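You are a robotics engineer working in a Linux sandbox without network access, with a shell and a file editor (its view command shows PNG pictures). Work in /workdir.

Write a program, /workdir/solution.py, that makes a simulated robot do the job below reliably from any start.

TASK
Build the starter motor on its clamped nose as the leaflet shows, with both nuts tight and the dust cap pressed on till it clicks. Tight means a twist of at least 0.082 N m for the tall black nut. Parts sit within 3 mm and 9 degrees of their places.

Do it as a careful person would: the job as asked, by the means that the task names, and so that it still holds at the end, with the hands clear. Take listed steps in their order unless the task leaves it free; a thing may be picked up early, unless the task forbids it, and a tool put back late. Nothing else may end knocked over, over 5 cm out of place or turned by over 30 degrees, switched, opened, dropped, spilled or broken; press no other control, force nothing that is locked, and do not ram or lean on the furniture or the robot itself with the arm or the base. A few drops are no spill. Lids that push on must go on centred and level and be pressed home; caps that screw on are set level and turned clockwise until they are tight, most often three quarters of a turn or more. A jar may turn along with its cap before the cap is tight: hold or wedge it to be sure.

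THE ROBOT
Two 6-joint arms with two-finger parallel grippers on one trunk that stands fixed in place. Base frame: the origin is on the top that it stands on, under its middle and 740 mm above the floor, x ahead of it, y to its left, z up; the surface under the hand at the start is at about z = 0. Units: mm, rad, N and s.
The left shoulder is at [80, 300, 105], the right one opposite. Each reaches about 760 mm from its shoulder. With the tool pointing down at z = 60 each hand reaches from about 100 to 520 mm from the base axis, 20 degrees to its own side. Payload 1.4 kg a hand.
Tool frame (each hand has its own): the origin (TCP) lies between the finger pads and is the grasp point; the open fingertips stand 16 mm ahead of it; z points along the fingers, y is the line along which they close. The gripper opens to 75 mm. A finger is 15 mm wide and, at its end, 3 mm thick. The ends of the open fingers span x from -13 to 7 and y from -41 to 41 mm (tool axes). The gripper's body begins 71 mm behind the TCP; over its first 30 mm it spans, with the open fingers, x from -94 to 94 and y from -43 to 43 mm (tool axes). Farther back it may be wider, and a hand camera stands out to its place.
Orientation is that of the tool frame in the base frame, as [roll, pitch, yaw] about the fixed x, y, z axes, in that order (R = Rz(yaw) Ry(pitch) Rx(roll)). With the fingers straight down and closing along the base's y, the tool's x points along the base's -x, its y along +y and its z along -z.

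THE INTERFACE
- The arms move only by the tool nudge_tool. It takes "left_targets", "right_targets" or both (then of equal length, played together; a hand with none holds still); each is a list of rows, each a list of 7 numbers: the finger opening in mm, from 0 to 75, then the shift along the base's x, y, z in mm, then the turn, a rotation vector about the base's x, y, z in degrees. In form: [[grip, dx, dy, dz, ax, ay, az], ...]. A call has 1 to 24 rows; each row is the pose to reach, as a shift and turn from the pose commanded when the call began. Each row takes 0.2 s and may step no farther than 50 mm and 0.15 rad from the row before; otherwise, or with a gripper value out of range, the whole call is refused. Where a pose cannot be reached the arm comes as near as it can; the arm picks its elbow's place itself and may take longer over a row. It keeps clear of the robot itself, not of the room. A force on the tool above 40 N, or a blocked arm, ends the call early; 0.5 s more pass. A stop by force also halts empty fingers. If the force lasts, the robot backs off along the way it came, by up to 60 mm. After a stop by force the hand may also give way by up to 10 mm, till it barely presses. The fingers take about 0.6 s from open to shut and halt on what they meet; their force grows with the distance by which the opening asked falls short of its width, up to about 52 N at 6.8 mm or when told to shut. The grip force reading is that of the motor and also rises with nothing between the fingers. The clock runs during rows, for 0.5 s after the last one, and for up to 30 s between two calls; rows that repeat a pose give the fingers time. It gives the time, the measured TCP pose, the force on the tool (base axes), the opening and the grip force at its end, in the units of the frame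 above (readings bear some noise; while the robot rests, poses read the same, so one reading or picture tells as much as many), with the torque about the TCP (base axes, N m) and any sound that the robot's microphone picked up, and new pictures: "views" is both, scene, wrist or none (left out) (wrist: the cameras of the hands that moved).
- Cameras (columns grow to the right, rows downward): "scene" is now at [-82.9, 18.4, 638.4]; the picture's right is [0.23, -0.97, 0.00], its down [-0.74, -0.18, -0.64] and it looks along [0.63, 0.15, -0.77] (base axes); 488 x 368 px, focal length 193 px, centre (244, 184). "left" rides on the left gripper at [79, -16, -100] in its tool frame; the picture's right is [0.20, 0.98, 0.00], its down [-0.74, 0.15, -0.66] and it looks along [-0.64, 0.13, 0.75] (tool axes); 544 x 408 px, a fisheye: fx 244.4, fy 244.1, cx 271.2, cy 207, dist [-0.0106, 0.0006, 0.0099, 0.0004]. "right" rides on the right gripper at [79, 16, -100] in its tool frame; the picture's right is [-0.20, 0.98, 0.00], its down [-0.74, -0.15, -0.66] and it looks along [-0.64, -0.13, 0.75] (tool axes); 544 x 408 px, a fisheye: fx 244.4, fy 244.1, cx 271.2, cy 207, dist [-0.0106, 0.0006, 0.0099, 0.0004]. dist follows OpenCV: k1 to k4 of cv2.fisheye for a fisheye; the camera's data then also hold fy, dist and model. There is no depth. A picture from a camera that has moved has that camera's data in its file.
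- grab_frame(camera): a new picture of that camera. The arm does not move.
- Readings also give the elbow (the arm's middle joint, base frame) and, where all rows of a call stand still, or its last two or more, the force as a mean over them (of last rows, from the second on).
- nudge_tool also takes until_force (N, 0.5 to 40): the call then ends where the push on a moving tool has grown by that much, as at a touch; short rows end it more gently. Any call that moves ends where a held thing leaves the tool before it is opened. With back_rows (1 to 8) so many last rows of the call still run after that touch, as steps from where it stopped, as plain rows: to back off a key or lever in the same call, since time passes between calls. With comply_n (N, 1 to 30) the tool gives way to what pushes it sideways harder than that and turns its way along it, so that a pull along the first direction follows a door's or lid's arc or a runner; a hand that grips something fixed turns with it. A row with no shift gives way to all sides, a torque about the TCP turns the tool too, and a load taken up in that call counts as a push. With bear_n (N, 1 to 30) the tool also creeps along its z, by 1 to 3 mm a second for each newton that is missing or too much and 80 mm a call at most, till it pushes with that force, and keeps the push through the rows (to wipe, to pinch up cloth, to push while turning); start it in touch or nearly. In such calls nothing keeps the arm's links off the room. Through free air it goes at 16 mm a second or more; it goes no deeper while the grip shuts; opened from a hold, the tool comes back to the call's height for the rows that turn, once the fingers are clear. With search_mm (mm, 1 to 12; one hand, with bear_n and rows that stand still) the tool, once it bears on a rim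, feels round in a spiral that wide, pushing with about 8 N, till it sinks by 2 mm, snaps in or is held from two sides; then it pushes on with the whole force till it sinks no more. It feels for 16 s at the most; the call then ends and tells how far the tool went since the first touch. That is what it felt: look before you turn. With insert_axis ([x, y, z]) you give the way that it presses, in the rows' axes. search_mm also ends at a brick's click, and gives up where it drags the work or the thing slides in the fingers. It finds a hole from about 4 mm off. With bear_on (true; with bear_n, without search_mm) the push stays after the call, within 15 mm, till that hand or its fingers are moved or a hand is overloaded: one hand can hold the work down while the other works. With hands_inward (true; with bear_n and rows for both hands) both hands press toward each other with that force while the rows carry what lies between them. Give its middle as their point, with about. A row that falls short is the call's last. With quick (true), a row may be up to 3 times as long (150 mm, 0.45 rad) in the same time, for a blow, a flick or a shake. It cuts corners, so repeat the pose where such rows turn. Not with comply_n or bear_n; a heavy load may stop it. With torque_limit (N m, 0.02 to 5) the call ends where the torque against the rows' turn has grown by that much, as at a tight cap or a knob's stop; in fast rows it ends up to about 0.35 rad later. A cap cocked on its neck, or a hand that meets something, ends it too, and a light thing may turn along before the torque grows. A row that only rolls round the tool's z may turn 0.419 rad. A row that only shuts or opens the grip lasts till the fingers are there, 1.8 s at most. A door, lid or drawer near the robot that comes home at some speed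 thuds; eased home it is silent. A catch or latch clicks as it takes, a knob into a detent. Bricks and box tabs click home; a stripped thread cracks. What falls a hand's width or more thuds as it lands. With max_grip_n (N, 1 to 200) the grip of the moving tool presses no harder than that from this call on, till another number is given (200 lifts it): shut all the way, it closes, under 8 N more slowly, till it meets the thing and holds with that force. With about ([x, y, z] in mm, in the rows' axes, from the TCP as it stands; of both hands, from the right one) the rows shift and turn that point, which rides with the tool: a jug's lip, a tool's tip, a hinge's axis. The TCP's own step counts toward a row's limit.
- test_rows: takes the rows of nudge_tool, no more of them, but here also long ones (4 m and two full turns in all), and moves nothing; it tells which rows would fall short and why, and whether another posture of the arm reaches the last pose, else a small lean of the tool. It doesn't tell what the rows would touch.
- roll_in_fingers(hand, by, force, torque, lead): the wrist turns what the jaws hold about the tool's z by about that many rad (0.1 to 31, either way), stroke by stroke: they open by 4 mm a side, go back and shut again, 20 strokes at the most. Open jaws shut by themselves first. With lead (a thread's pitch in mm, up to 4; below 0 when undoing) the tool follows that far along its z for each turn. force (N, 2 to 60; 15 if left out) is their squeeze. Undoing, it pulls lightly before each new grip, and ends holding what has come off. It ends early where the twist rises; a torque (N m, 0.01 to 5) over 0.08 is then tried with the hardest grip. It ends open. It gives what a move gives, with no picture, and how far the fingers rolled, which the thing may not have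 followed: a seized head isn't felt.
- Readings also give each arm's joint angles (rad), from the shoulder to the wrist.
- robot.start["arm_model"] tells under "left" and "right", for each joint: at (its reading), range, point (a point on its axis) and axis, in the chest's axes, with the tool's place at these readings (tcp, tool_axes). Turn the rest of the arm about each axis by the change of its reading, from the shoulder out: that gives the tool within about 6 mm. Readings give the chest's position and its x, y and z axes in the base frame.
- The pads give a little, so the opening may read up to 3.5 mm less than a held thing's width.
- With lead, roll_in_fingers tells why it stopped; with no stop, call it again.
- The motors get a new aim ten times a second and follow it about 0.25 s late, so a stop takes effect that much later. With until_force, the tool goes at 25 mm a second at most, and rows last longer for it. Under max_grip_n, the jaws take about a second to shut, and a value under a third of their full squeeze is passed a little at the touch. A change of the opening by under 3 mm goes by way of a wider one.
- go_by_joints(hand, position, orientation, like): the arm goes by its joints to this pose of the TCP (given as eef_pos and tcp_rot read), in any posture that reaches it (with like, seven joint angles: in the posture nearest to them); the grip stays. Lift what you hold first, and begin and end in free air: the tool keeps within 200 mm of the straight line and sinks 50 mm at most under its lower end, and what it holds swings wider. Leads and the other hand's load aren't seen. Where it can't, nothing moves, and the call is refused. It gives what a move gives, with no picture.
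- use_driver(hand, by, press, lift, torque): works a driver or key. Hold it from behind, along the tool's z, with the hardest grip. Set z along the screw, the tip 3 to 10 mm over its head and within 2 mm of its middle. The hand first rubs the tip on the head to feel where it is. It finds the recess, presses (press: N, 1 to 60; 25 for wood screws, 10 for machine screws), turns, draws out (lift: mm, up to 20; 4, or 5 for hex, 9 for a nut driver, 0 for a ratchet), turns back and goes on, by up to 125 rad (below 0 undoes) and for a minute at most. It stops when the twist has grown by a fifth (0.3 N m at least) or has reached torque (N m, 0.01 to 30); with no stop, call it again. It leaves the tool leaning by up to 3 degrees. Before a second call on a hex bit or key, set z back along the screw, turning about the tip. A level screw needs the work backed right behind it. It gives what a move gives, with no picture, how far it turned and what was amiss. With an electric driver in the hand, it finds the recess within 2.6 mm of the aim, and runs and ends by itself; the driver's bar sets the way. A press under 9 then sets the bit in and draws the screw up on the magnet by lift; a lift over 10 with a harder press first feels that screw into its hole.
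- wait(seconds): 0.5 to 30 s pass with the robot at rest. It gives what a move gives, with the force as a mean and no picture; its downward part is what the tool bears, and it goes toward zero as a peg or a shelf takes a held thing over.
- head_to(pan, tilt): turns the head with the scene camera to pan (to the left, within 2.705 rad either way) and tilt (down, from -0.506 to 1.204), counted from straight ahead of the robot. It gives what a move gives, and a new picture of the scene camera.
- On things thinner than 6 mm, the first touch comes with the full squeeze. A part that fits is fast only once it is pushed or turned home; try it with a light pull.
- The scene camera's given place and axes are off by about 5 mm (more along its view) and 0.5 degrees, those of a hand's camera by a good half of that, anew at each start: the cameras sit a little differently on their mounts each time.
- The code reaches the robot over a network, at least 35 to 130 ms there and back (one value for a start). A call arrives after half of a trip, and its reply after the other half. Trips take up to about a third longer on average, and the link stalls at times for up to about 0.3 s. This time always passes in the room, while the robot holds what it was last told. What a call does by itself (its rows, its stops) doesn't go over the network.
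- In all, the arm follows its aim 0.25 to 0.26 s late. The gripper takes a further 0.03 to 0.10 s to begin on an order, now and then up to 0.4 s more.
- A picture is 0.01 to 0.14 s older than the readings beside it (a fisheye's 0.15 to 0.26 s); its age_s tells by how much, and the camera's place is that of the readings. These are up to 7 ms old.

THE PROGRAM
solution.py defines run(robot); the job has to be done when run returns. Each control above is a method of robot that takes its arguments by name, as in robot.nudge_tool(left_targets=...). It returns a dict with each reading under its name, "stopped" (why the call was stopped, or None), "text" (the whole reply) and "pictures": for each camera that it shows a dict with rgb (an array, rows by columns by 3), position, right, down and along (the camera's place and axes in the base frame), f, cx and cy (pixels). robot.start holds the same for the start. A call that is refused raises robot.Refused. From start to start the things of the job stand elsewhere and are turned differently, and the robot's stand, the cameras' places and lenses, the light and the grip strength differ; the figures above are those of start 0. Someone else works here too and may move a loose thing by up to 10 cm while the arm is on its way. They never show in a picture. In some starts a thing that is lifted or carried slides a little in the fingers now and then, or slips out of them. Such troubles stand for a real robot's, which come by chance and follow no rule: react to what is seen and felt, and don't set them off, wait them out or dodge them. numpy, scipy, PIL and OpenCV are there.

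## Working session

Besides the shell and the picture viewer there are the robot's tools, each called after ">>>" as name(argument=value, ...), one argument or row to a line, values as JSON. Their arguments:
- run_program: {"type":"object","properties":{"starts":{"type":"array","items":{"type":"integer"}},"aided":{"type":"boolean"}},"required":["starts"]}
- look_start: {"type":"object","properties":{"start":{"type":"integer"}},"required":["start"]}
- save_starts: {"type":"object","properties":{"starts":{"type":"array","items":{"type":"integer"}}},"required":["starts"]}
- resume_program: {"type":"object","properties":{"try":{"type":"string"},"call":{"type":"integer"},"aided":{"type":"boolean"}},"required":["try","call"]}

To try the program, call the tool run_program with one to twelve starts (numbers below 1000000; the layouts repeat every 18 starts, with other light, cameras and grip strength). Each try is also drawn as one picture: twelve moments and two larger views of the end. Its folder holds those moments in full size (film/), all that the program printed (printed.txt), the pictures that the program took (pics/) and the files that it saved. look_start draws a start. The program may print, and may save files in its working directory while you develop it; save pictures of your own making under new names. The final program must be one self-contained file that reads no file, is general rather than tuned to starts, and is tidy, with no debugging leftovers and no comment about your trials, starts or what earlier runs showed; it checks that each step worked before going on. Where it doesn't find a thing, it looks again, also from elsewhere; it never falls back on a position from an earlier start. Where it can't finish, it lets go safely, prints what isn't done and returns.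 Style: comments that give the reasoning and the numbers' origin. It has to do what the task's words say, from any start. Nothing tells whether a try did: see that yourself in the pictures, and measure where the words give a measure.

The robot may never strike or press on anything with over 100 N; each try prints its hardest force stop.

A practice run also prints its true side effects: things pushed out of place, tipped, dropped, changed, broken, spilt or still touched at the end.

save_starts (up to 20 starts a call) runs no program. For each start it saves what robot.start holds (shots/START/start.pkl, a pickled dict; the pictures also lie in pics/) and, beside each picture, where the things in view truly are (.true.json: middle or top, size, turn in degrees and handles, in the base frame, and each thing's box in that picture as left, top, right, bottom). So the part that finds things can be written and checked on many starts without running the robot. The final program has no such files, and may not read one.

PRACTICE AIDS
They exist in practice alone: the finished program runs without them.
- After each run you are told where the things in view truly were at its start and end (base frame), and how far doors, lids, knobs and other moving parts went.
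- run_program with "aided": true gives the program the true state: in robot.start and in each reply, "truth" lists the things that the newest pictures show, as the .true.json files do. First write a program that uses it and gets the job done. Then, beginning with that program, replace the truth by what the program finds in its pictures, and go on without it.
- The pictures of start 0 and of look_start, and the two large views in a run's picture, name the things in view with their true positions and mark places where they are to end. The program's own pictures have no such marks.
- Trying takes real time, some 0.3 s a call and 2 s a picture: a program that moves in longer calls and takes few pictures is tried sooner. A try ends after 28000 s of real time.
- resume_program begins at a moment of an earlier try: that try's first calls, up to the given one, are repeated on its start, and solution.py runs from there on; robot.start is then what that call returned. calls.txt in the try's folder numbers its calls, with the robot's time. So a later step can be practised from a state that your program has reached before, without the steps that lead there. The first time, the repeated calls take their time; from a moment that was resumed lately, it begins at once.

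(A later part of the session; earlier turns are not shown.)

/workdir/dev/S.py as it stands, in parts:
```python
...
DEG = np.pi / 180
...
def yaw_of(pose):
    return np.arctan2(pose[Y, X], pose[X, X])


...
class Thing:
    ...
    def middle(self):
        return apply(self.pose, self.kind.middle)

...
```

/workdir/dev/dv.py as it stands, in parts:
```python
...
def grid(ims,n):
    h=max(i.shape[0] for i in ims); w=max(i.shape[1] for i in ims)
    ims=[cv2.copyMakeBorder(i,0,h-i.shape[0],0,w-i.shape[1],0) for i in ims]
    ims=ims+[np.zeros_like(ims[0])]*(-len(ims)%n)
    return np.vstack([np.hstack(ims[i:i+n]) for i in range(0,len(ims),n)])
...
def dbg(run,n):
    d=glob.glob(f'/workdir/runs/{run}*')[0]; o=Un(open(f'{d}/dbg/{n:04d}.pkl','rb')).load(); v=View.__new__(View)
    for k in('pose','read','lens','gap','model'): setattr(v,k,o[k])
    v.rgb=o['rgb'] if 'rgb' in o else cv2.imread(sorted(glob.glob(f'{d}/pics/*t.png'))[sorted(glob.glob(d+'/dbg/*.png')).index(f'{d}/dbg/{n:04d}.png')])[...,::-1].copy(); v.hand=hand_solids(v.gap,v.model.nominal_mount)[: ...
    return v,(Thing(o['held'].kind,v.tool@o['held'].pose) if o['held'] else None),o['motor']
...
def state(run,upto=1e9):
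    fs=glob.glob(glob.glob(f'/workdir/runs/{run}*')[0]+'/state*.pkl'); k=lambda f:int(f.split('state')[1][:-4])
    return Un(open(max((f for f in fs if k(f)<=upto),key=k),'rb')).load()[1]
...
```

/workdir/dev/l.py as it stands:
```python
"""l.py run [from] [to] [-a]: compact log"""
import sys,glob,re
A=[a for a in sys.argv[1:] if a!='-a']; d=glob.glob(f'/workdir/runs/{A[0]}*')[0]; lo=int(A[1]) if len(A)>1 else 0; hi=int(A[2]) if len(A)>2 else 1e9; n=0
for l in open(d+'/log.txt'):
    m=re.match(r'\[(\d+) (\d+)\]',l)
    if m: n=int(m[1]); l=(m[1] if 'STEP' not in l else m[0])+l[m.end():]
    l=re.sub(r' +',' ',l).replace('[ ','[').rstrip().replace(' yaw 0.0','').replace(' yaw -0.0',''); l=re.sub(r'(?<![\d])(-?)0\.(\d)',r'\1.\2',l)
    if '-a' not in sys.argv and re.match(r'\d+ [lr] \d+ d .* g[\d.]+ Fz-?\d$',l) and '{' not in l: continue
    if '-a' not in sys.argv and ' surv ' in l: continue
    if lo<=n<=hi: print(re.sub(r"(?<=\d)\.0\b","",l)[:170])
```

>>> run_program(
  starts=[144,146,148,151],
)

```text
start 144: the program ran to its end; ended at 1367 s after 1206 calls; force stops 0; side effects: none; picture: runs/040_start144/film.png
truly, at the start (base frame, mm): large black bearing middle [139.0, 47.0, 5.0], turned 107.0 degrees; green starter gasket middle [299.0, 285.0, 12.0], turned -53.0 degrees; starter armature middle [449.0, 260.0, 54.0], turned -116.0 degrees; black magnet can middle [179.0, 196.0, 25.0], turned -141.0 degrees; brown brush plate middle [285.0, 155.0, 5.0], turned -111.0 degrees; carbon brush middle [530.0, -155.0, 8.0], turned -92.0 degrees; carbon brush middle [506.0, -309.0, 8.0], turned -94.0 degrees; alloy end cover middle [383.0, -115.0, 14.0], turned 37.0 degrees; small blue bearing middle [459.0, -254.0, 5.0],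 turned 140.0 degrees; steel stud washer middle [258.0, -92.0, 15.0], turned -62.0 degrees; steel stud washer middle [278.0, -131.0, 15.0], turned -62.0 degrees; tall black nut middle [404.0, 111.0, 6.0], turned -113.0 degrees; tall black nut middle [594.0, -311.0, 6.0], turned -128.0 degrees; orange dust cap middle [303.0, -259.0, 7.0], turned -56.0 degrees; gasket rest middle [299.0, 285.0, 6.0], turned -53.0 degrees; armature holder middle [378.0, 185.0, 16.0], turned -90.0 degrees
truly, at the end (base frame, mm): green starter gasket middle [348.0, 30.0, 51.0], turned -90.0 degrees; starter armature middle [348.0, 30.0, 86.0], turned 167.0 degrees; black magnet can middle [349.0, 30.0, 77.0], turned -143.0 degrees; brown brush plate middle [348.0, 31.0, 107.0], turned -90.0 degrees; alloy end cover middle [348.0, 30.0, 119.0], turned 90.0 degrees; small blue bearing middle [348.0, 30.0, 133.0], turned -177.0 degrees; steel stud washer middle [348.0, 66.0, 129.0], turned -91.0 degrees; steel stud washer middle [348.0, -6.0, 129.0], turned -63.0 degrees; tall black nut middle [348.0, 66.0, 141.0], turned -121.0 degrees; tall black nut middle [348.0, -6.0, 141.0], turned -118.0 degrees; orange dust cap middle [303.0, -259.0, 7.0], turned -56.0 degrees; pegged washer holder middle [258.0, -92.0, 9.0], turned -62.0 degrees; armature holder middle [378.0, 185.0, 16.0], turned -90.0 degrees; starter leaflet middle [595.0, 100.0, 133.0], turned -89.0 degrees; gasket rest middle [299.0, 285.0, 6.0], turned -53.0 degrees; copper lighting coil middle [263.0, -360.0, 15.0], turned 174.0 degrees
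559 carbon brush isn't where it was
1114 Trying again: no hand can bring the tall black nut to its place
1154 tall black nut isn't where it was

start 146: the program ran to its end; ended at 617 s after 490 calls; force stops 11, the hardest at 55 N; side effects: none; picture: runs/040_start146/film.png
truly, at the start (base frame, mm): large black bearing middle [449.0, 161.0, 5.0], turned 49.0 degrees; green starter gasket middle [257.0, 391.0, 12.0], turned -106.0 degrees; starter armature middle [275.0, 264.0, 54.0], turned -108.0 degrees; black magnet can middle [167.0, 180.0, 25.0], turned 177.0 degrees; brown brush plate middle [471.0, 285.0, 5.0], turned 95.0 degrees; carbon brush middle [345.0, -117.0, 8.0], turned -34.0 degrees; carbon brush middle [322.0, 290.0, 8.0], turned -176.0 degrees; carbon brush middle [352.0, 26.0, 8.0], turned 58.0 degrees; alloy end cover middle [240.0, 78.0, 14.0], turned -83.0 degrees; small blue bearing middle [489.0, 45.0, 5.0], turned 124.0 degrees; steel stud washer middle [278.0, -53.0, 15.0], turned -113.0 degrees; tall black nut middle [389.0, -188.0, 6.0], turned -75.0 degrees; tall black nut middle [307.0, -226.0, 6.0], turned 122.0 degrees; orange dust cap middle [469.0, -112.0, 7.0], turned 109.0 degrees; armature holder middle [378.0, 285.0, 16.0], turned -90.0 degrees; five-pole core middle [435.0, -326.0, 6.0], turned -76.0 degrees
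truly, at the end (base frame, mm): green starter gasket middle [348.0, 130.0, 51.0], turned 90.0 degrees; starter armature middle [347.0, 130.0, 86.0], turned 179.0 degrees; black magnet can middle [348.0, 130.0, 77.0], turned 167.0 degrees; brown brush plate middle [438.0, 283.0, 5.0], turned 93.0 degrees; carbon brush middle [198.0, 287.0, 8.0], turned -122.0 degrees; carbon brush middle [345.0, -117.0, 8.0], turned -34.0 degrees; carbon brush middle [322.0, 290.0, 8.0], turned -176.0 degrees; alloy end cover middle [240.0, 78.0, 14.0], turned -83.0 degrees; small blue bearing middle [489.0, 45.0, 5.0], turned 124.0 degrees; tall black nut middle [389.0, -188.0, 6.0], turned -75.0 degrees; tall black nut middle [307.0, -226.0, 6.0], turned 122.0 degrees; orange dust cap middle [469.0, -112.0, 7.0], turned 109.0 degrees; green charging coil middle [263.0, -330.0, 15.0], turned -177.0 degrees; gasket rest middle [257.0, 391.0, 6.0], turned -106.0 degrees; cream source coil middle [264.0, -400.0, 18.0], turned -176.0 degrees; copper lighting coil middle [263.0, -260.0, 15.0], turned 174.0 degrees
411 d in row 2 (left hand): the force on the tool passed its limit at 52 N
419 d in row 2 (left hand): the force on the tool passed its limit at 52 N
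425 d in row 8 (left hand): the force on the tool passed its limit at 40 N
434 d in row 2 (left hand): the force on the tool passed its limit at 54 N
441 d in row 4 (left hand): the force on the tool passed its limit at 42 N
449 d in row 2 (left hand): the force on the tool passed its limit at 52 N
457 d in row 2 (left hand): the force on the tool passed its limit at 55 N
465 d in row 2 (left hand): the force on the tool passed its limit at 46 N
473 d in row 2 (left hand): the force on the tool passed its limit at 51 N
480 d in row 4 (left hand): the force on the tool passed its limit at 44 N
488 d in row 4 (left hand): the force on the tool passed its limit at 40 N
488  tall black nut, tall black nut, orange dust cap, tightening the nuts.

start 148: the program ran to its end; ended at 1416 s after 1147 calls; force stops 0; side effects: none; picture: runs/040_start148/film.png
truly, at the start (base frame, mm): large black bearing middle [254.0, -119.0, 5.0], turned -170.0 degrees; green starter gasket middle [336.0, 291.0, 12.0], turned -94.0 degrees; starter armature middle [314.0, -55.0, 54.0], turned -120.0 degrees; black magnet can middle [489.0, 309.0, 25.0], turned -81.0 degrees; brown brush plate middle [158.0, 117.0, 5.0], turned 145.0 degrees; carbon brush middle [434.0, -33.0, 8.0], turned -160.0 degrees; carbon brush middle [369.0, -83.0, 8.0], turned -79.0 degrees; red thrust washer middle [314.0, -141.0, 15.0], turned -84.0 degrees; alloy end cover middle [446.0, -108.0, 14.0], turned -40.0 degrees; small blue bearing middle [105.0, -67.0, 5.0], turned 179.0 degrees; steel stud washer middle [318.0, -185.0, 15.0], turned -84.0 degrees; steel stud washer middle [323.0, -229.0, 15.0], turned -84.0 degrees; tall black nut middle [308.0, 116.0, 6.0], turned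 90.0 degrees; orange dust cap middle [433.0, -238.0, 7.0], turned -92.0 degrees; gasket rest middle [336.0, 291.0, 6.0], turned -94.0 degrees; armature holder middle [378.0, 185.0, 16.0], turned -90.0 degrees
truly, at the end (base frame, mm): green starter gasket middle [349.0, 30.0, 51.0], turned -90.0 degrees; starter armature middle [348.0, 30.0, 86.0], turned 40.0 degrees; black magnet can middle [349.0, 30.0, 77.0], turned -158.0 degrees; brown brush plate middle [348.0, 31.0, 107.0], turned 90.0 degrees; alloy end cover middle [348.0, 30.0, 119.0], turned 90.0 degrees; small blue bearing middle [348.0, 30.0, 133.0], turned 163.0 degrees; steel stud washer middle [348.0, 66.0, 129.0], turned -79.0 degrees; steel stud washer middle [348.0, -6.0, 129.0], turned -54.0 degrees; tall black nut middle [348.0, 66.0, 141.0], turned 120.0 degrees; tall black nut middle [348.0, -6.0, 141.0], turned 120.0 degrees; orange dust cap middle [433.0, -238.0, 7.0], turned -92.0 degrees; pegged washer holder middle [318.0, -185.0, 9.0], turned -84.0 degrees; armature holder middle [378.0, 185.0, 16.0], turned -90.0 degrees; starter leaflet middle [626.0, 16.0, 133.0], turned -91.0 degrees; gasket rest middle [336.0, 291.0, 6.0], turned -94.0 degrees; copper lighting coil middle [263.0, -360.0, 15.0], turned 174.0 degrees
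140 ing again: stopped in row 9 (right hand): the held thing left the tool
239 green starter gasket isn't where it was
1008 fingers missed the steel stud washer

start 151: the program ran to its end; ended at 1401 s after 1200 calls; force stops 0; side effects: none; picture: runs/040_start151/film.png
truly, at the start (base frame, mm): large black bearing middle [240.0, 158.0, 5.0], turned -173.0 degrees; green starter gasket middle [248.0, 273.0, 12.0], turned -89.0 degrees; starter armature middle [480.0, 83.0, 54.0], turned 150.0 degrees; black magnet can middle [444.0, 292.0, 25.0], turned -163.0 degrees; brown brush plate middle [478.0, 191.0, 5.0], turned -79.0 degrees; carbon brush middle [420.0, -195.0, 8.0], turned 133.0 degrees; carbon brush middle [596.0, -242.0, 8.0], turned 106.0 degrees; carbon brush middle [410.0, 13.0, 8.0], turned 166.0 degrees; carbon brush middle [264.0, 102.0, 8.0], turned 81.0 degrees; red thrust washer middle [258.0, -144.0, 15.0], turned -85.0 degrees; alloy end cover middle [424.0, -121.0, 14.0], turned -88.0 degrees; steel stud washer middle [262.0, -188.0, 15.0], turned -85.0 degrees; steel stud washer middle [266.0, -231.0, 15.0], turned -85.0 degrees; tall black nut middle [478.0, -78.0, 6.0], turned -31.0 degrees; tall black nut middle [447.0, 4.0, 6.0], turned 148.0 degrees; orange dust cap middle [495.0, -26.0, 7.0], turned 169.0 degrees
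truly, at the end (base frame, mm): green starter gasket middle [348.0, 30.0, 51.0], turned -90.0 degrees; starter armature middle [348.0, 30.0, 86.0], turned 110.0 degrees; black magnet can middle [349.0, 30.0, 77.0], turned 125.0 degrees; brown brush plate middle [348.0, 29.0, 107.0], turned -90.0 degrees; alloy end cover middle [348.0, 29.0, 119.0], turned -90.0 degrees; small blue bearing middle [348.0, 30.0, 133.0], turned 34.0 degrees; steel stud washer middle [348.0, 66.0, 129.0], turned -84.0 degrees; steel stud washer middle [348.0, -6.0, 129.0], turned -113.0 degrees; tall black nut middle [348.0, -6.0, 141.0], turned 2.0 degrees; tall black nut middle [348.0, 66.0, 141.0], turned 180.0 degrees; orange dust cap middle [495.0, -26.0, 7.0], turned 169.0 degrees; armature holder middle [378.0, 185.0, 16.0], turned -90.0 degrees; gasket rest middle [248.0, 273.0, 6.0], turned -89.0 degrees; copper lighting coil middle [263.0, -360.0, 15.0], turned 174.0 degrees; green charging coil middle [263.0, -430.0, 15.0], turned -177.0 degrees; starter leaflet middle [634.0, 69.0, 133.0], turned -90.0 degrees
461 carbon brush isn't where it was
574 carbon brush has turned
751 ying again: stopped in row 3 (left hand): the held thing left the tool
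```

```bash
cd /workdir/dev; export OMP_NUM_THREADS=1; python l.py 040_start146 340 442 -a | grep -v "BARRED" | cut -c1-95 | tail -42; rm -f ../tmp/a.png; python - <<'E'
from dv import *
J=state('040_start146',420); print([(t.kind.name,t.middle.round().tolist()) for t in J.racks[:2]], yaw_of(J.plan.pick)/DEG)
fs=sorted(glob.glob('/workdir/runs/040_start146/dbg/04[012]*.pkl')); ims=[dbg('040_start146',int(f[-8:-4]))[0].rgb[...,::-1] for f in fs[:2]]
cv2.imwrite('/workdir/tmp/a.png',grid(ims,2))
E
```

```text
389 l 8 d [-23.1 2.9 4.2] 41 g47 Fz-1
393 l 37 d [-60.5 -296.5 14.9] 108 g47 Fz2
396 l 9 d [-22.9 209.9 -23] 37 g47 Fz3
399 l 12 d [96.2 27.5 56.8] 62 g47 Fz-4
402 l 8 d [-96.7 144.1 -60] 41 g47 Fz-0
403 find brown brush plate 7 [427 302 4]
405 plan 4 left cost 1 lean 25
406 l 2 d [.0 .0 .0] 0 g69 Fz1
408 l 10 d [141.3 -106 -150] 59 g69 Fz3
409 like [427.4 303.5 4.5] [.7 1.1 .0] -0 L41 s41 p51
410 l 4 d [2.4 .0 -20.8] 1 g69 Fz29
411 l 3 d [.0 -.0 -11] 0 g69 Fz17 stopped in row 2 (left hand): the force on the tool passed it
411 PRINT Trying again: stopped in row 2 (left hand): the force on the tool passed its limit at
[411 526] STEP 4 brown brush plate cpu 104
413 plan 4 left cost 1.3 lean 32
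414 l 2 d [.0 .0 .0] 0 g69 Fz16
416 l 3 d [5 1.9 .5] 6 g69 Fz11
417 like [427.3 304 4.5] [-.1 .4 .0] -0 L35 s35 p52
418 l 4 d [2.9 1 -19.2] 1 g68.7 Fz36
419 l 3 d [.0 .0 -11] 0 g69 Fz15 stopped in row 2 (left hand): the force on the tool passed its
419 PRINT Trying again: stopped in row 2 (left hand): the force on the tool passed its limit at
[419 533] STEP 4 brown brush plate cpu 106
421 plan 4 left cost 1.4 lean 18
422 l 2 d [.0 .0 .0] 0 g69 Fz14
425 l 32 d [17.5 -7.3 3.9] 178 g69 Fz3 stopped in row 8 (left hand): the force on the tool pass
425 PRINT Trying again: stopped in row 8 (left hand): the force on the tool passed its limit at
[425 543] STEP 4 brown brush plate cpu 107
427 plan 4 left cost 1.5 lean 25
428 l 2 d [.0 .0 .0] 0 g69 Fz2
431 l 31 d [-9.1 7.7 -2.1] 179 g69 Fz5
432 like [427 303.6 4.5] [-.3 -.4 .0] 0 L41 s41 p52
433 l 4 d [-.2 -1 -20.8] 0 g68.7 Fz31
434 l 3 d [.0 -.0 -11] 0 g69 Fz18 stopped in row 2 (left hand): the force on the tool passed it
434 PRINT Trying again: stopped in row 2 (left hand): the force on the tool passed its limit at
[434 557] STEP 4 brown brush plate cpu 109
436 plan 4 left cost 1.7 lean 32
437 l 2 d [.0 .0 .0] 0 g69 Fz18
439 l 3 d [.7 1.3 -.4] 6 g69 Fz14
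440 like [426.5 303.9 4.5] [-.5 .4 .0] -0 L31 s31 p53
441 l 4 d [.0 .1 -19.6] 0 g68.7 Fz14 stopped in row 4 (left hand): the force on the tool passed
441 PRINT Trying again: stopped in row 4 (left hand): the force on the tool passed its limit at
[441 563] STEP 4 brown brush plate cpu 111
[('armature holder', [367.0, 302.0, 16.0]), ('gasket rest', [241.0, 403.0, 6.0])] 95.25686464654649
```

View /workdir/tmp/a.png

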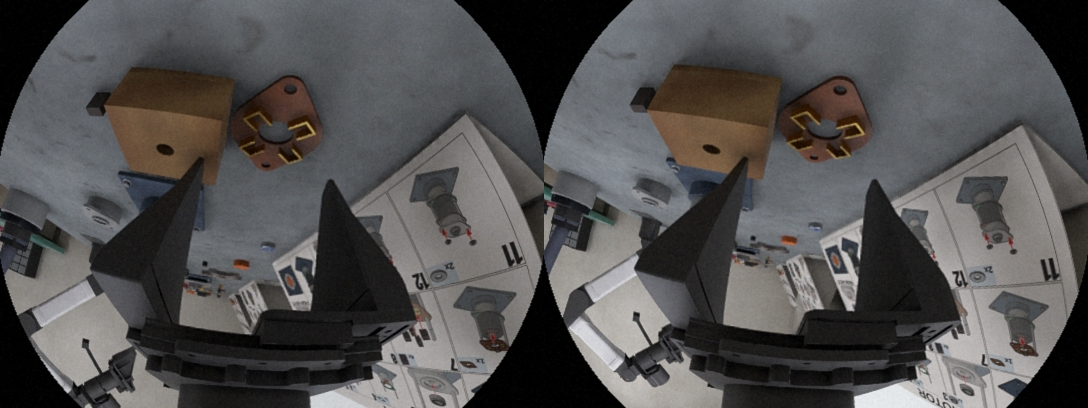

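```bash
cd /workdir/dev; wc -l src/*.py; cat src/a_geometry.py src/b_shapes.py
```

```text
   217 src/a_geometry.py
   133 src/b_shapes.py
   114 src/c_parts.py
   218 src/d_views.py
   145 src/e_fit.py
   123 src/f_find.py
   248 src/g_arm.py
   164 src/h_plan.py
   257 src/i_fit.py
   129 src/j_nut.py
   344 src/k_job.py
  2092 total
"""Builds the starter motor on its clamped nose.

The arms read their own pose only to about a centimetre, while the parts fit with half a
millimetre of play. So the program first calibrates both arms on the mottled bench top and maps
it, and from then on steers by the hand cameras: outline models of the part and of the motor are
fitted to the same picture, and the hand makes good the difference. Touch tells how deep a part
went. Lengths are in mm and angles in rad; a pose is a 4x4 matrix in the frame of the map, whose
plane z = 0 is the bench top.
"""
import itertools
from collections import Counter, namedtuple
from contextlib import suppress

import cv2
import numpy as np
from scipy.spatial import ConvexHull, KDTree
from scipy.spatial.transform import Rotation

# ---------------------------------------------------------------------------------------------
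# Poses
# ---------------------------------------------------------------------------------------------
X, Y, Z = 0, 1, 2
DEG = np.pi / 180


def shift(x=0.0, y=0.0, z=0.0):
    """A translation; arrays give a stack of poses, here and in the functions below."""
    pose = np.tile(np.eye(4), np.broadcast(x, y, z).shape + (1, 1))
    pose[..., X, 3], pose[..., Y, 3], pose[..., Z, 3] = x, y, z
    return pose


def turn(axis, angle):
    pose = np.tile(np.eye(4), np.shape(angle) + (1, 1))
    i, j = (axis + 1) % 3, (axis + 2) % 3
    pose[..., i, i] = pose[..., j, j] = np.cos(angle)
    pose[..., j, i] = np.sin(angle)
    pose[..., i, j] = -pose[..., j, i]
    return pose


def inverse(pose):
    return np.linalg.inv(pose)


def apply(pose, points):
    return np.asarray(points, float) @ pose[:3, :3].T + pose[:3, 3]


def from_vector(vector):
    """The pose for a shift and a rotation vector."""
    pose = shift(*vector[:3])
    pose[:3, :3] = cv2.Rodrigues(np.array(vector[3:], float))[0]
    return pose


def difference(to, start):
    """Shift and rotation vector, in the map's axes, that lead from one pose to another."""
    rotation = to[..., :3, :3] @ np.swapaxes(start[..., :3, :3], -1, -2)
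    return np.concatenate([to[..., :3, 3] - start[..., :3, 3],
                           Rotation.from_matrix(rotation).as_rotvec()], -1)


def moved(pose, step):
    """The reverse of difference()."""
    return about(pose[:3, 3], from_vector(step)) @ pose


def about(point, move):
    """The same move with its turn taken about a point."""
    return shift(*point) @ move @ shift(*-point)


def length(vectors):
    return np.linalg.norm(vectors, axis=-1)


def unit(vectors):
    return vectors / (length(vectors)[..., None] + 1e-12)


def yaw_of(pose):
    return np.arctan2(pose[Y, X], pose[X, X])


def tilt_of(pose):
    return np.arccos(np.clip(pose[Z, Z], -1, 1))


def hand_pose(heading, lean):
    """Fingers down, their tips swung toward the heading by the lean; the camera trails."""
    return turn(Z, heading) @ turn(Y, np.pi - lean)


# ---------------------------------------------------------------------------------------------
# Kinematics. The lengths and ranges are those of robot.start["arm_model"], restated for the
# arm stretched straight up, so that both arms share them. The elbow is kept a little bent, which
# leaves a centimetre of reach in hand.
# ---------------------------------------------------------------------------------------------
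SHOULDER = np.array([60.1, 300.0, 105.0])
AXES = (Z, Y, Y, Y, X, Z)
LINKS = shift([20.2, 0, -60, 0, 0, 44.05], 0, [0, 264, 244.8, 73.9, 0, 166.35])
JOINT_MIN = np.array([-2.583, -1.536, 0.6, -1.536, -1.536, -2.059])
JOINT_MAX = np.array([2.583, 2.059, 3.054, 1.536, 1.536, 2.059])


def chain(base, joints):
    """The frames at the six joints and, last, that of the tool."""
    frames = [np.broadcast_to(base, joints.shape[:-1] + (4, 4))]
    for i, axis in enumerate(AXES):
        frames.append(frames[-1] @ turn(axis, joints[..., i]) @ LINKS[i])
    return np.stack(frames, -3)


def solve_joints(base, tool):
    """Joint angles for a tool pose, elbow up; NaN beyond the arm's length.

    The last two axes meet in the plane of the arm, which leaves a planar two-link problem."""
    wrist = inverse(base) @ tool @ inverse(LINKS[5])
    swing = np.arctan2(wrist[..., Y, 3], wrist[..., X, 3])
    wrist = inverse(LINKS[0]) @ turn(Z, -swing) @ wrist
    pitch = np.arctan2(wrist[..., X, Z], wrist[..., Z, Z]) % (2 * np.pi)
    out = wrist[..., X, 3] - LINKS[3, Z, 3] * np.sin(pitch)
    up = wrist[..., Z, 3] - LINKS[3, Z, 3] * np.cos(pitch)
    upper, fore = length(LINKS[1:3, :3, 3])
    with np.errstate(invalid="ignore"):
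        bend = np.arccos((out ** 2 + up ** 2 - upper ** 2 - fore ** 2) / (2 * upper * fore))
    shoulder = np.arctan2(out, up) - np.arctan2(fore * np.sin(bend), upper + fore * np.cos(bend))
    elbow = bend - np.arctan2(LINKS[2, X, 3], LINKS[2, Z, 3])
    return np.stack([swing, shoulder, elbow, pitch - shoulder - elbow,
                     -np.arcsin(np.clip(wrist[..., Y, Z], -1, 1)),
                     np.arctan2(wrist[..., Y, X], wrist[..., Y, Y])], -1)


def gravity_torques(joints):
    """N m on each joint, for rough link masses; the calibration scales their effect."""
    frames = chain(np.eye(4), joints)
    at = frames[:, :3, 3]
    centres = np.vstack([(at[:5] + at[1:6]) / 2, apply(frames[6], [-25, 0, -95])])
    weights = np.outer([0, 1.3, 0.9, 0.46, 0.37, 0.8], [0, 0, -9.81e-3])
    return np.array([np.cross(centres[i:] - at[i], weights[i:]).sum(0) @ frames[i, :3, axis]
                     for i, axis in enumerate(AXES)])


class ArmModel:
    """Where an arm truly is, given its readings.

    Its errors: zero offsets of the joints, the seat of the base, the seat of the camera, the
    joints' give per N m, and the slack of the wrist joints, which falls to the loaded side."""
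    OFFSET, BASE, MOUNT, GIVE, SLACK = (slice(i, i + 6) for i in range(0, 30, 6))
    USUAL = np.r_[np.zeros(6), 0, 0, 0, 0, -0.015, 0, np.zeros(6),
                  0, 0.0007, 0.0003, 0.0037, 0.002, 0.002, 0, 0, 0, [0.0023] * 3]
    SPREAD = np.r_[0.025, 0.01, 0.01, 0.025, 0.025, 0.025, 2, 2, 2, 0.006, 0.006, 0,
                   [2.5] * 3, [0.003] * 3, 0, 0.0003, 0.0003, [0.0015] * 3, 0, 0, 0, [0.001] * 3]
    # What no calibration removes: above all the first joint's slack, which gravity doesn't load.
    SCATTER = np.array([0.0022, 0.0008, 0.0008, 0.001, 0.0015, 0.0015])

    def __init__(self, side, mount):
        self.nominal_base = shift(*SHOULDER * (1, 1 if side == "left" else -1, 1))
        self.nominal_mount = mount
        self.errors = self.USUAL.copy()
        self.doubt = np.diag(self.SPREAD)       # columns: the errors' one-sigma directions

    def base(self, errors=None):
        return self.nominal_base @ from_vector((self.errors if errors is None else errors)[self.BASE])

    def mount(self, errors=None):
        return self.nominal_mount @ from_vector((self.errors if errors is None else errors)[self.MOUNT])

    def bend(self, torques, errors):
        return (errors[self.OFFSET] + errors[self.GIVE] * torques
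                + errors[self.SLACK] * np.tanh(torques / 0.1))

    def true_joints(self, read):
        return read + self.bend(gravity_torques(read), self.errors)

    def read_joints(self, true):
        guess = true - self.errors[self.OFFSET]
        return true - self.bend(gravity_torques(guess), self.errors)

    def camera(self, read, scatter=0.0):
        return chain(self.base(), self.true_joints(read) + scatter)[6] @ self.mount()

    def camera_doubt(self, read):
        """How the camera moves for one sigma of each doubt, and then of each joint's scatter."""
        small = 1e-3
        torques = gravity_torques(read)
        trials = self.errors + small * np.vstack([self.doubt.T, np.zeros((6, len(self.errors)))])
        joints = np.array([read + self.bend(torques, errors) for errors in trials])
        joints[-6:] += small * np.diag(self.SCATTER)
        tools = chain(np.array([self.base(errors) for errors in trials]), joints)[:, 6]
        cameras = tools @ np.array([self.mount(errors) for errors in trials])
        return difference(cameras, self.camera(read)).T / small


class Lens:
    """OpenCV's fisheye model."""

    def __init__(self, picture):
        self.focal = np.array([picture["f"], picture["fy"]])
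        self.centre = np.array([picture["cx"], picture["cy"]])
        self.stretch = np.r_[picture["dist"][::-1], 1]

    def project(self, points):
        radius = np.hypot(points[..., X], points[..., Y]) + 1e-9
        angle = np.arctan2(radius, points[..., Z])
        scale = angle * np.polyval(self.stretch, angle ** 2) / radius
        return points[..., :2] * scale[..., None] * self.focal + self.centre

    def rays(self, pixels):
        flat = (pixels - self.centre) / self.focal
        angle = radius = length(flat)
        for _ in range(6):
            angle = radius / np.polyval(self.stretch, angle ** 2)
        return np.concatenate([unit(flat) * np.sin(angle)[..., None], np.cos(angle)[..., None]], -1)


# ---------------------------------------------------------------------------------------------
# Shapes
# ---------------------------------------------------------------------------------------------
class Solid:
    """A convex body."""

    def __init__(self, corners):
        self.corners = np.array(corners, float)
        planes = np.unique(ConvexHull(self.corners).equations.round(5), axis=0)
        self.normals, self.offsets = planes[:, :3].T, planes[:, 3]
        self.low, self.high = self.corners.min(0), self.corners.max(0)

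    def distance(self, points):
        """Never more than the true distance; negative inside."""
        return (points @ self.normals + self.offsets).max(-1)

    def crossing(self, points, eye):
        """At which fractions of their way the lines from the points to the eye enter and leave."""
        rate = (eye - points) @ self.normals + 1e-9
        at = -(points @ self.normals + self.offsets + 0.03) / rate
        return np.where(rate < 0, at, 0).max(1).clip(0), np.where(rate > 0, at, 1).min(1)

    def hides(self, points, eye):
        return np.less(*self.crossing(points, eye))


def block(xs, ys, zs):
    return list(itertools.product(xs, ys, zs))


def outline(circles, count):
    """Corners of the convex line round some circles (x, y, radius), counter-clockwise."""
    circles = np.array(circles, float)
    angles = (np.arange(count) + 0.01) * 2 * np.pi / count
    outward = np.c_[np.cos(angles), np.sin(angles)]
    touched = circles[(outward @ circles[:, :2].T + circles[:, 2]).argmax(1)]
    corners = touched[:, :2] + touched[:, 2:] * outward
    return corners[length(corners - np.roll(corners, 1, 0)) > 1e-6]


def along_outline(circles, spacing, z):
    """Evenly spaced points on that line at the height z, and its directions there."""
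    corners = outline(circles, 120)
    corners = np.c_[corners, np.full(len(corners), z)]
    sides = np.roll(corners, -1, 0) - corners
    run = np.r_[0, np.cumsum(length(sides))]
    count = max(6, round(run[-1] / spacing))
    places = (np.arange(count) + 0.5) * run[-1] / count
    side = np.searchsorted(run, places) - 1
    return corners[side] + unit(sides[side]) * (places - run[side])[:, None], unit(sides[side])


class Prism(Solid):
    """An upright prism round some circles, with round holes. A bare number stands for a circle
    about the axis; marks are the radii of rings that show on its top."""

    def __init__(self, circles, bottom, top, holes=(), marks=(), show_foot=True, show_rim=True, spacing=None):
        self.circles = np.array([(0, 0, circles)] if np.isscalar(circles) else circles, float)
        self.holes = [(0, 0, hole) if np.isscalar(hole) else hole for hole in holes]
        self.bottom, self.top, self.show_rim = bottom, top, show_rim
        self.rim = outline(self.circles, 120)
        super().__init__([(*corner, z) for corner in outline(self.circles, 24) for z in (bottom, top)])
        self.spacing = spacing or np.clip(length(self.high - self.low) / 35, 0.8, 3)
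        self.width = np.ptp(self.corners @ self.normals[:, abs(self.normals[Z]) < 0.5], axis=0).min()
        lines = [(self.circles, top, 1, 1), (self.circles, bottom, 1, -1)][:show_rim * (1 + show_foot)]
        lines += [([hole], z, -1, up) for hole in self.holes for z, up in ((top, 1), (bottom, -1))]
        lines += [([(0, 0, mark)], top, 0, 1) for mark in marks]
        rows = [np.zeros((0, 10))]
        for line, z, outward, up in lines:
            points, directions = along_outline(line, self.spacing, z)
            rows.append(np.c_[points, directions, outward * np.cross(directions, [0, 0, 1]),
                              np.full(len(points), up)])
        self.points, self.directions, self.wall_normals, self.up = np.split(np.vstack(rows), [3, 6, 9], 1)

    def hides(self, points, eye):
        crossings = self.crossing(points, eye)
        hidden = np.less(*crossings)
        ends = np.array([points + (eye - points) * at[:, None] for at in crossings])
        for *centre, radius in self.holes:
            hidden &= length(ends[..., :2] - centre).max(0) > radius + 0.03
        return hidden

    def edges(self, eye):
        """Points on its edges and contour as seen from the eye, and the lines' directions."""
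        if length(eye) > 150 * self.width:          # under two pixels wide
            return np.zeros((2, 0, 3))
        sight = eye - self.points
        # Where a wall looks thinner than about four pixels, its crease blurs into the contour.
        crease = ((sight * self.wall_normals).sum(1) > 0) & (sight[:, Z] * self.up[:, 0] > 0)
        thin = (self.top - self.bottom) * (sight * self.wall_normals).sum(1) < 0.015 * length(sight) ** 2
        uprights = self.rim
        if self.circles[0, 2] > 0:
            spokes = self.rim - eye[:2]
            ahead = spokes.mean(0)
            bearing = np.arctan2(spokes @ (-ahead[Y], ahead[X]), spokes @ ahead)
            uprights = self.rim[[bearing.argmin(), bearing.argmax()]]
        heights = np.arange(self.bottom + 1, self.top - 0.9, self.spacing) if self.show_rim else []
        walls = np.c_[np.repeat(uprights, len(heights), 0), np.tile(heights, len(uprights))]
        keep = ~(crease & thin)
        return (np.vstack([self.points[keep], walls]),
                np.vstack([self.directions[keep], np.tile([0, 0, 1.0], (len(walls), 1))]))

    def skin(self):
        """Points on its wall, some 5 mm apart, to keep the hand away from."""
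        heights = np.linspace(self.top, self.bottom, 1 + int((self.top - self.bottom + 2) / 6))
        return np.vstack([along_outline(self.circles, 5, z)[0] for z in heights])


STUD = 36.0     # from the motor's axis to either stud, along the x of the nose


def at_studs(radius):
    return [(STUD, 0, radius), (-STUD, 0, radius)]


def flange(radius, ear):
    return [(0, 0, radius)] + at_studs(ear)


def rectangle(xs, ys, angle=0.0):
    return apply(turn(Z, angle), block(xs, ys, [0]))


def hand_solids(gap, mount):
    """The fingers, the gripper's body, its motor and the camera on its stalk, in tool axes."""
    finger = np.array(block((-6, 6), (0, 2.5), [16]) + block((-83, 7), (0, 24), [-58])
                      + block((-83, 7), (0, 6), [-70])) + (0, gap / 2, 0)
    motor = [(*corner, z) for corner in outline([(-44, 0, 34)], 8) for z in (-90, -200)]
    camera = [*apply(mount, block((-10, 10), (-10, 10), (-22, -1))), *block([-20], (-8, 8), (-135, -115))]
    return [Solid(finger), Solid(finger * (1, -1, 1)), Solid(block((-94, 8), (-44, 44), (-92, -67))),
            Solid(motor), Solid(camera)]
```

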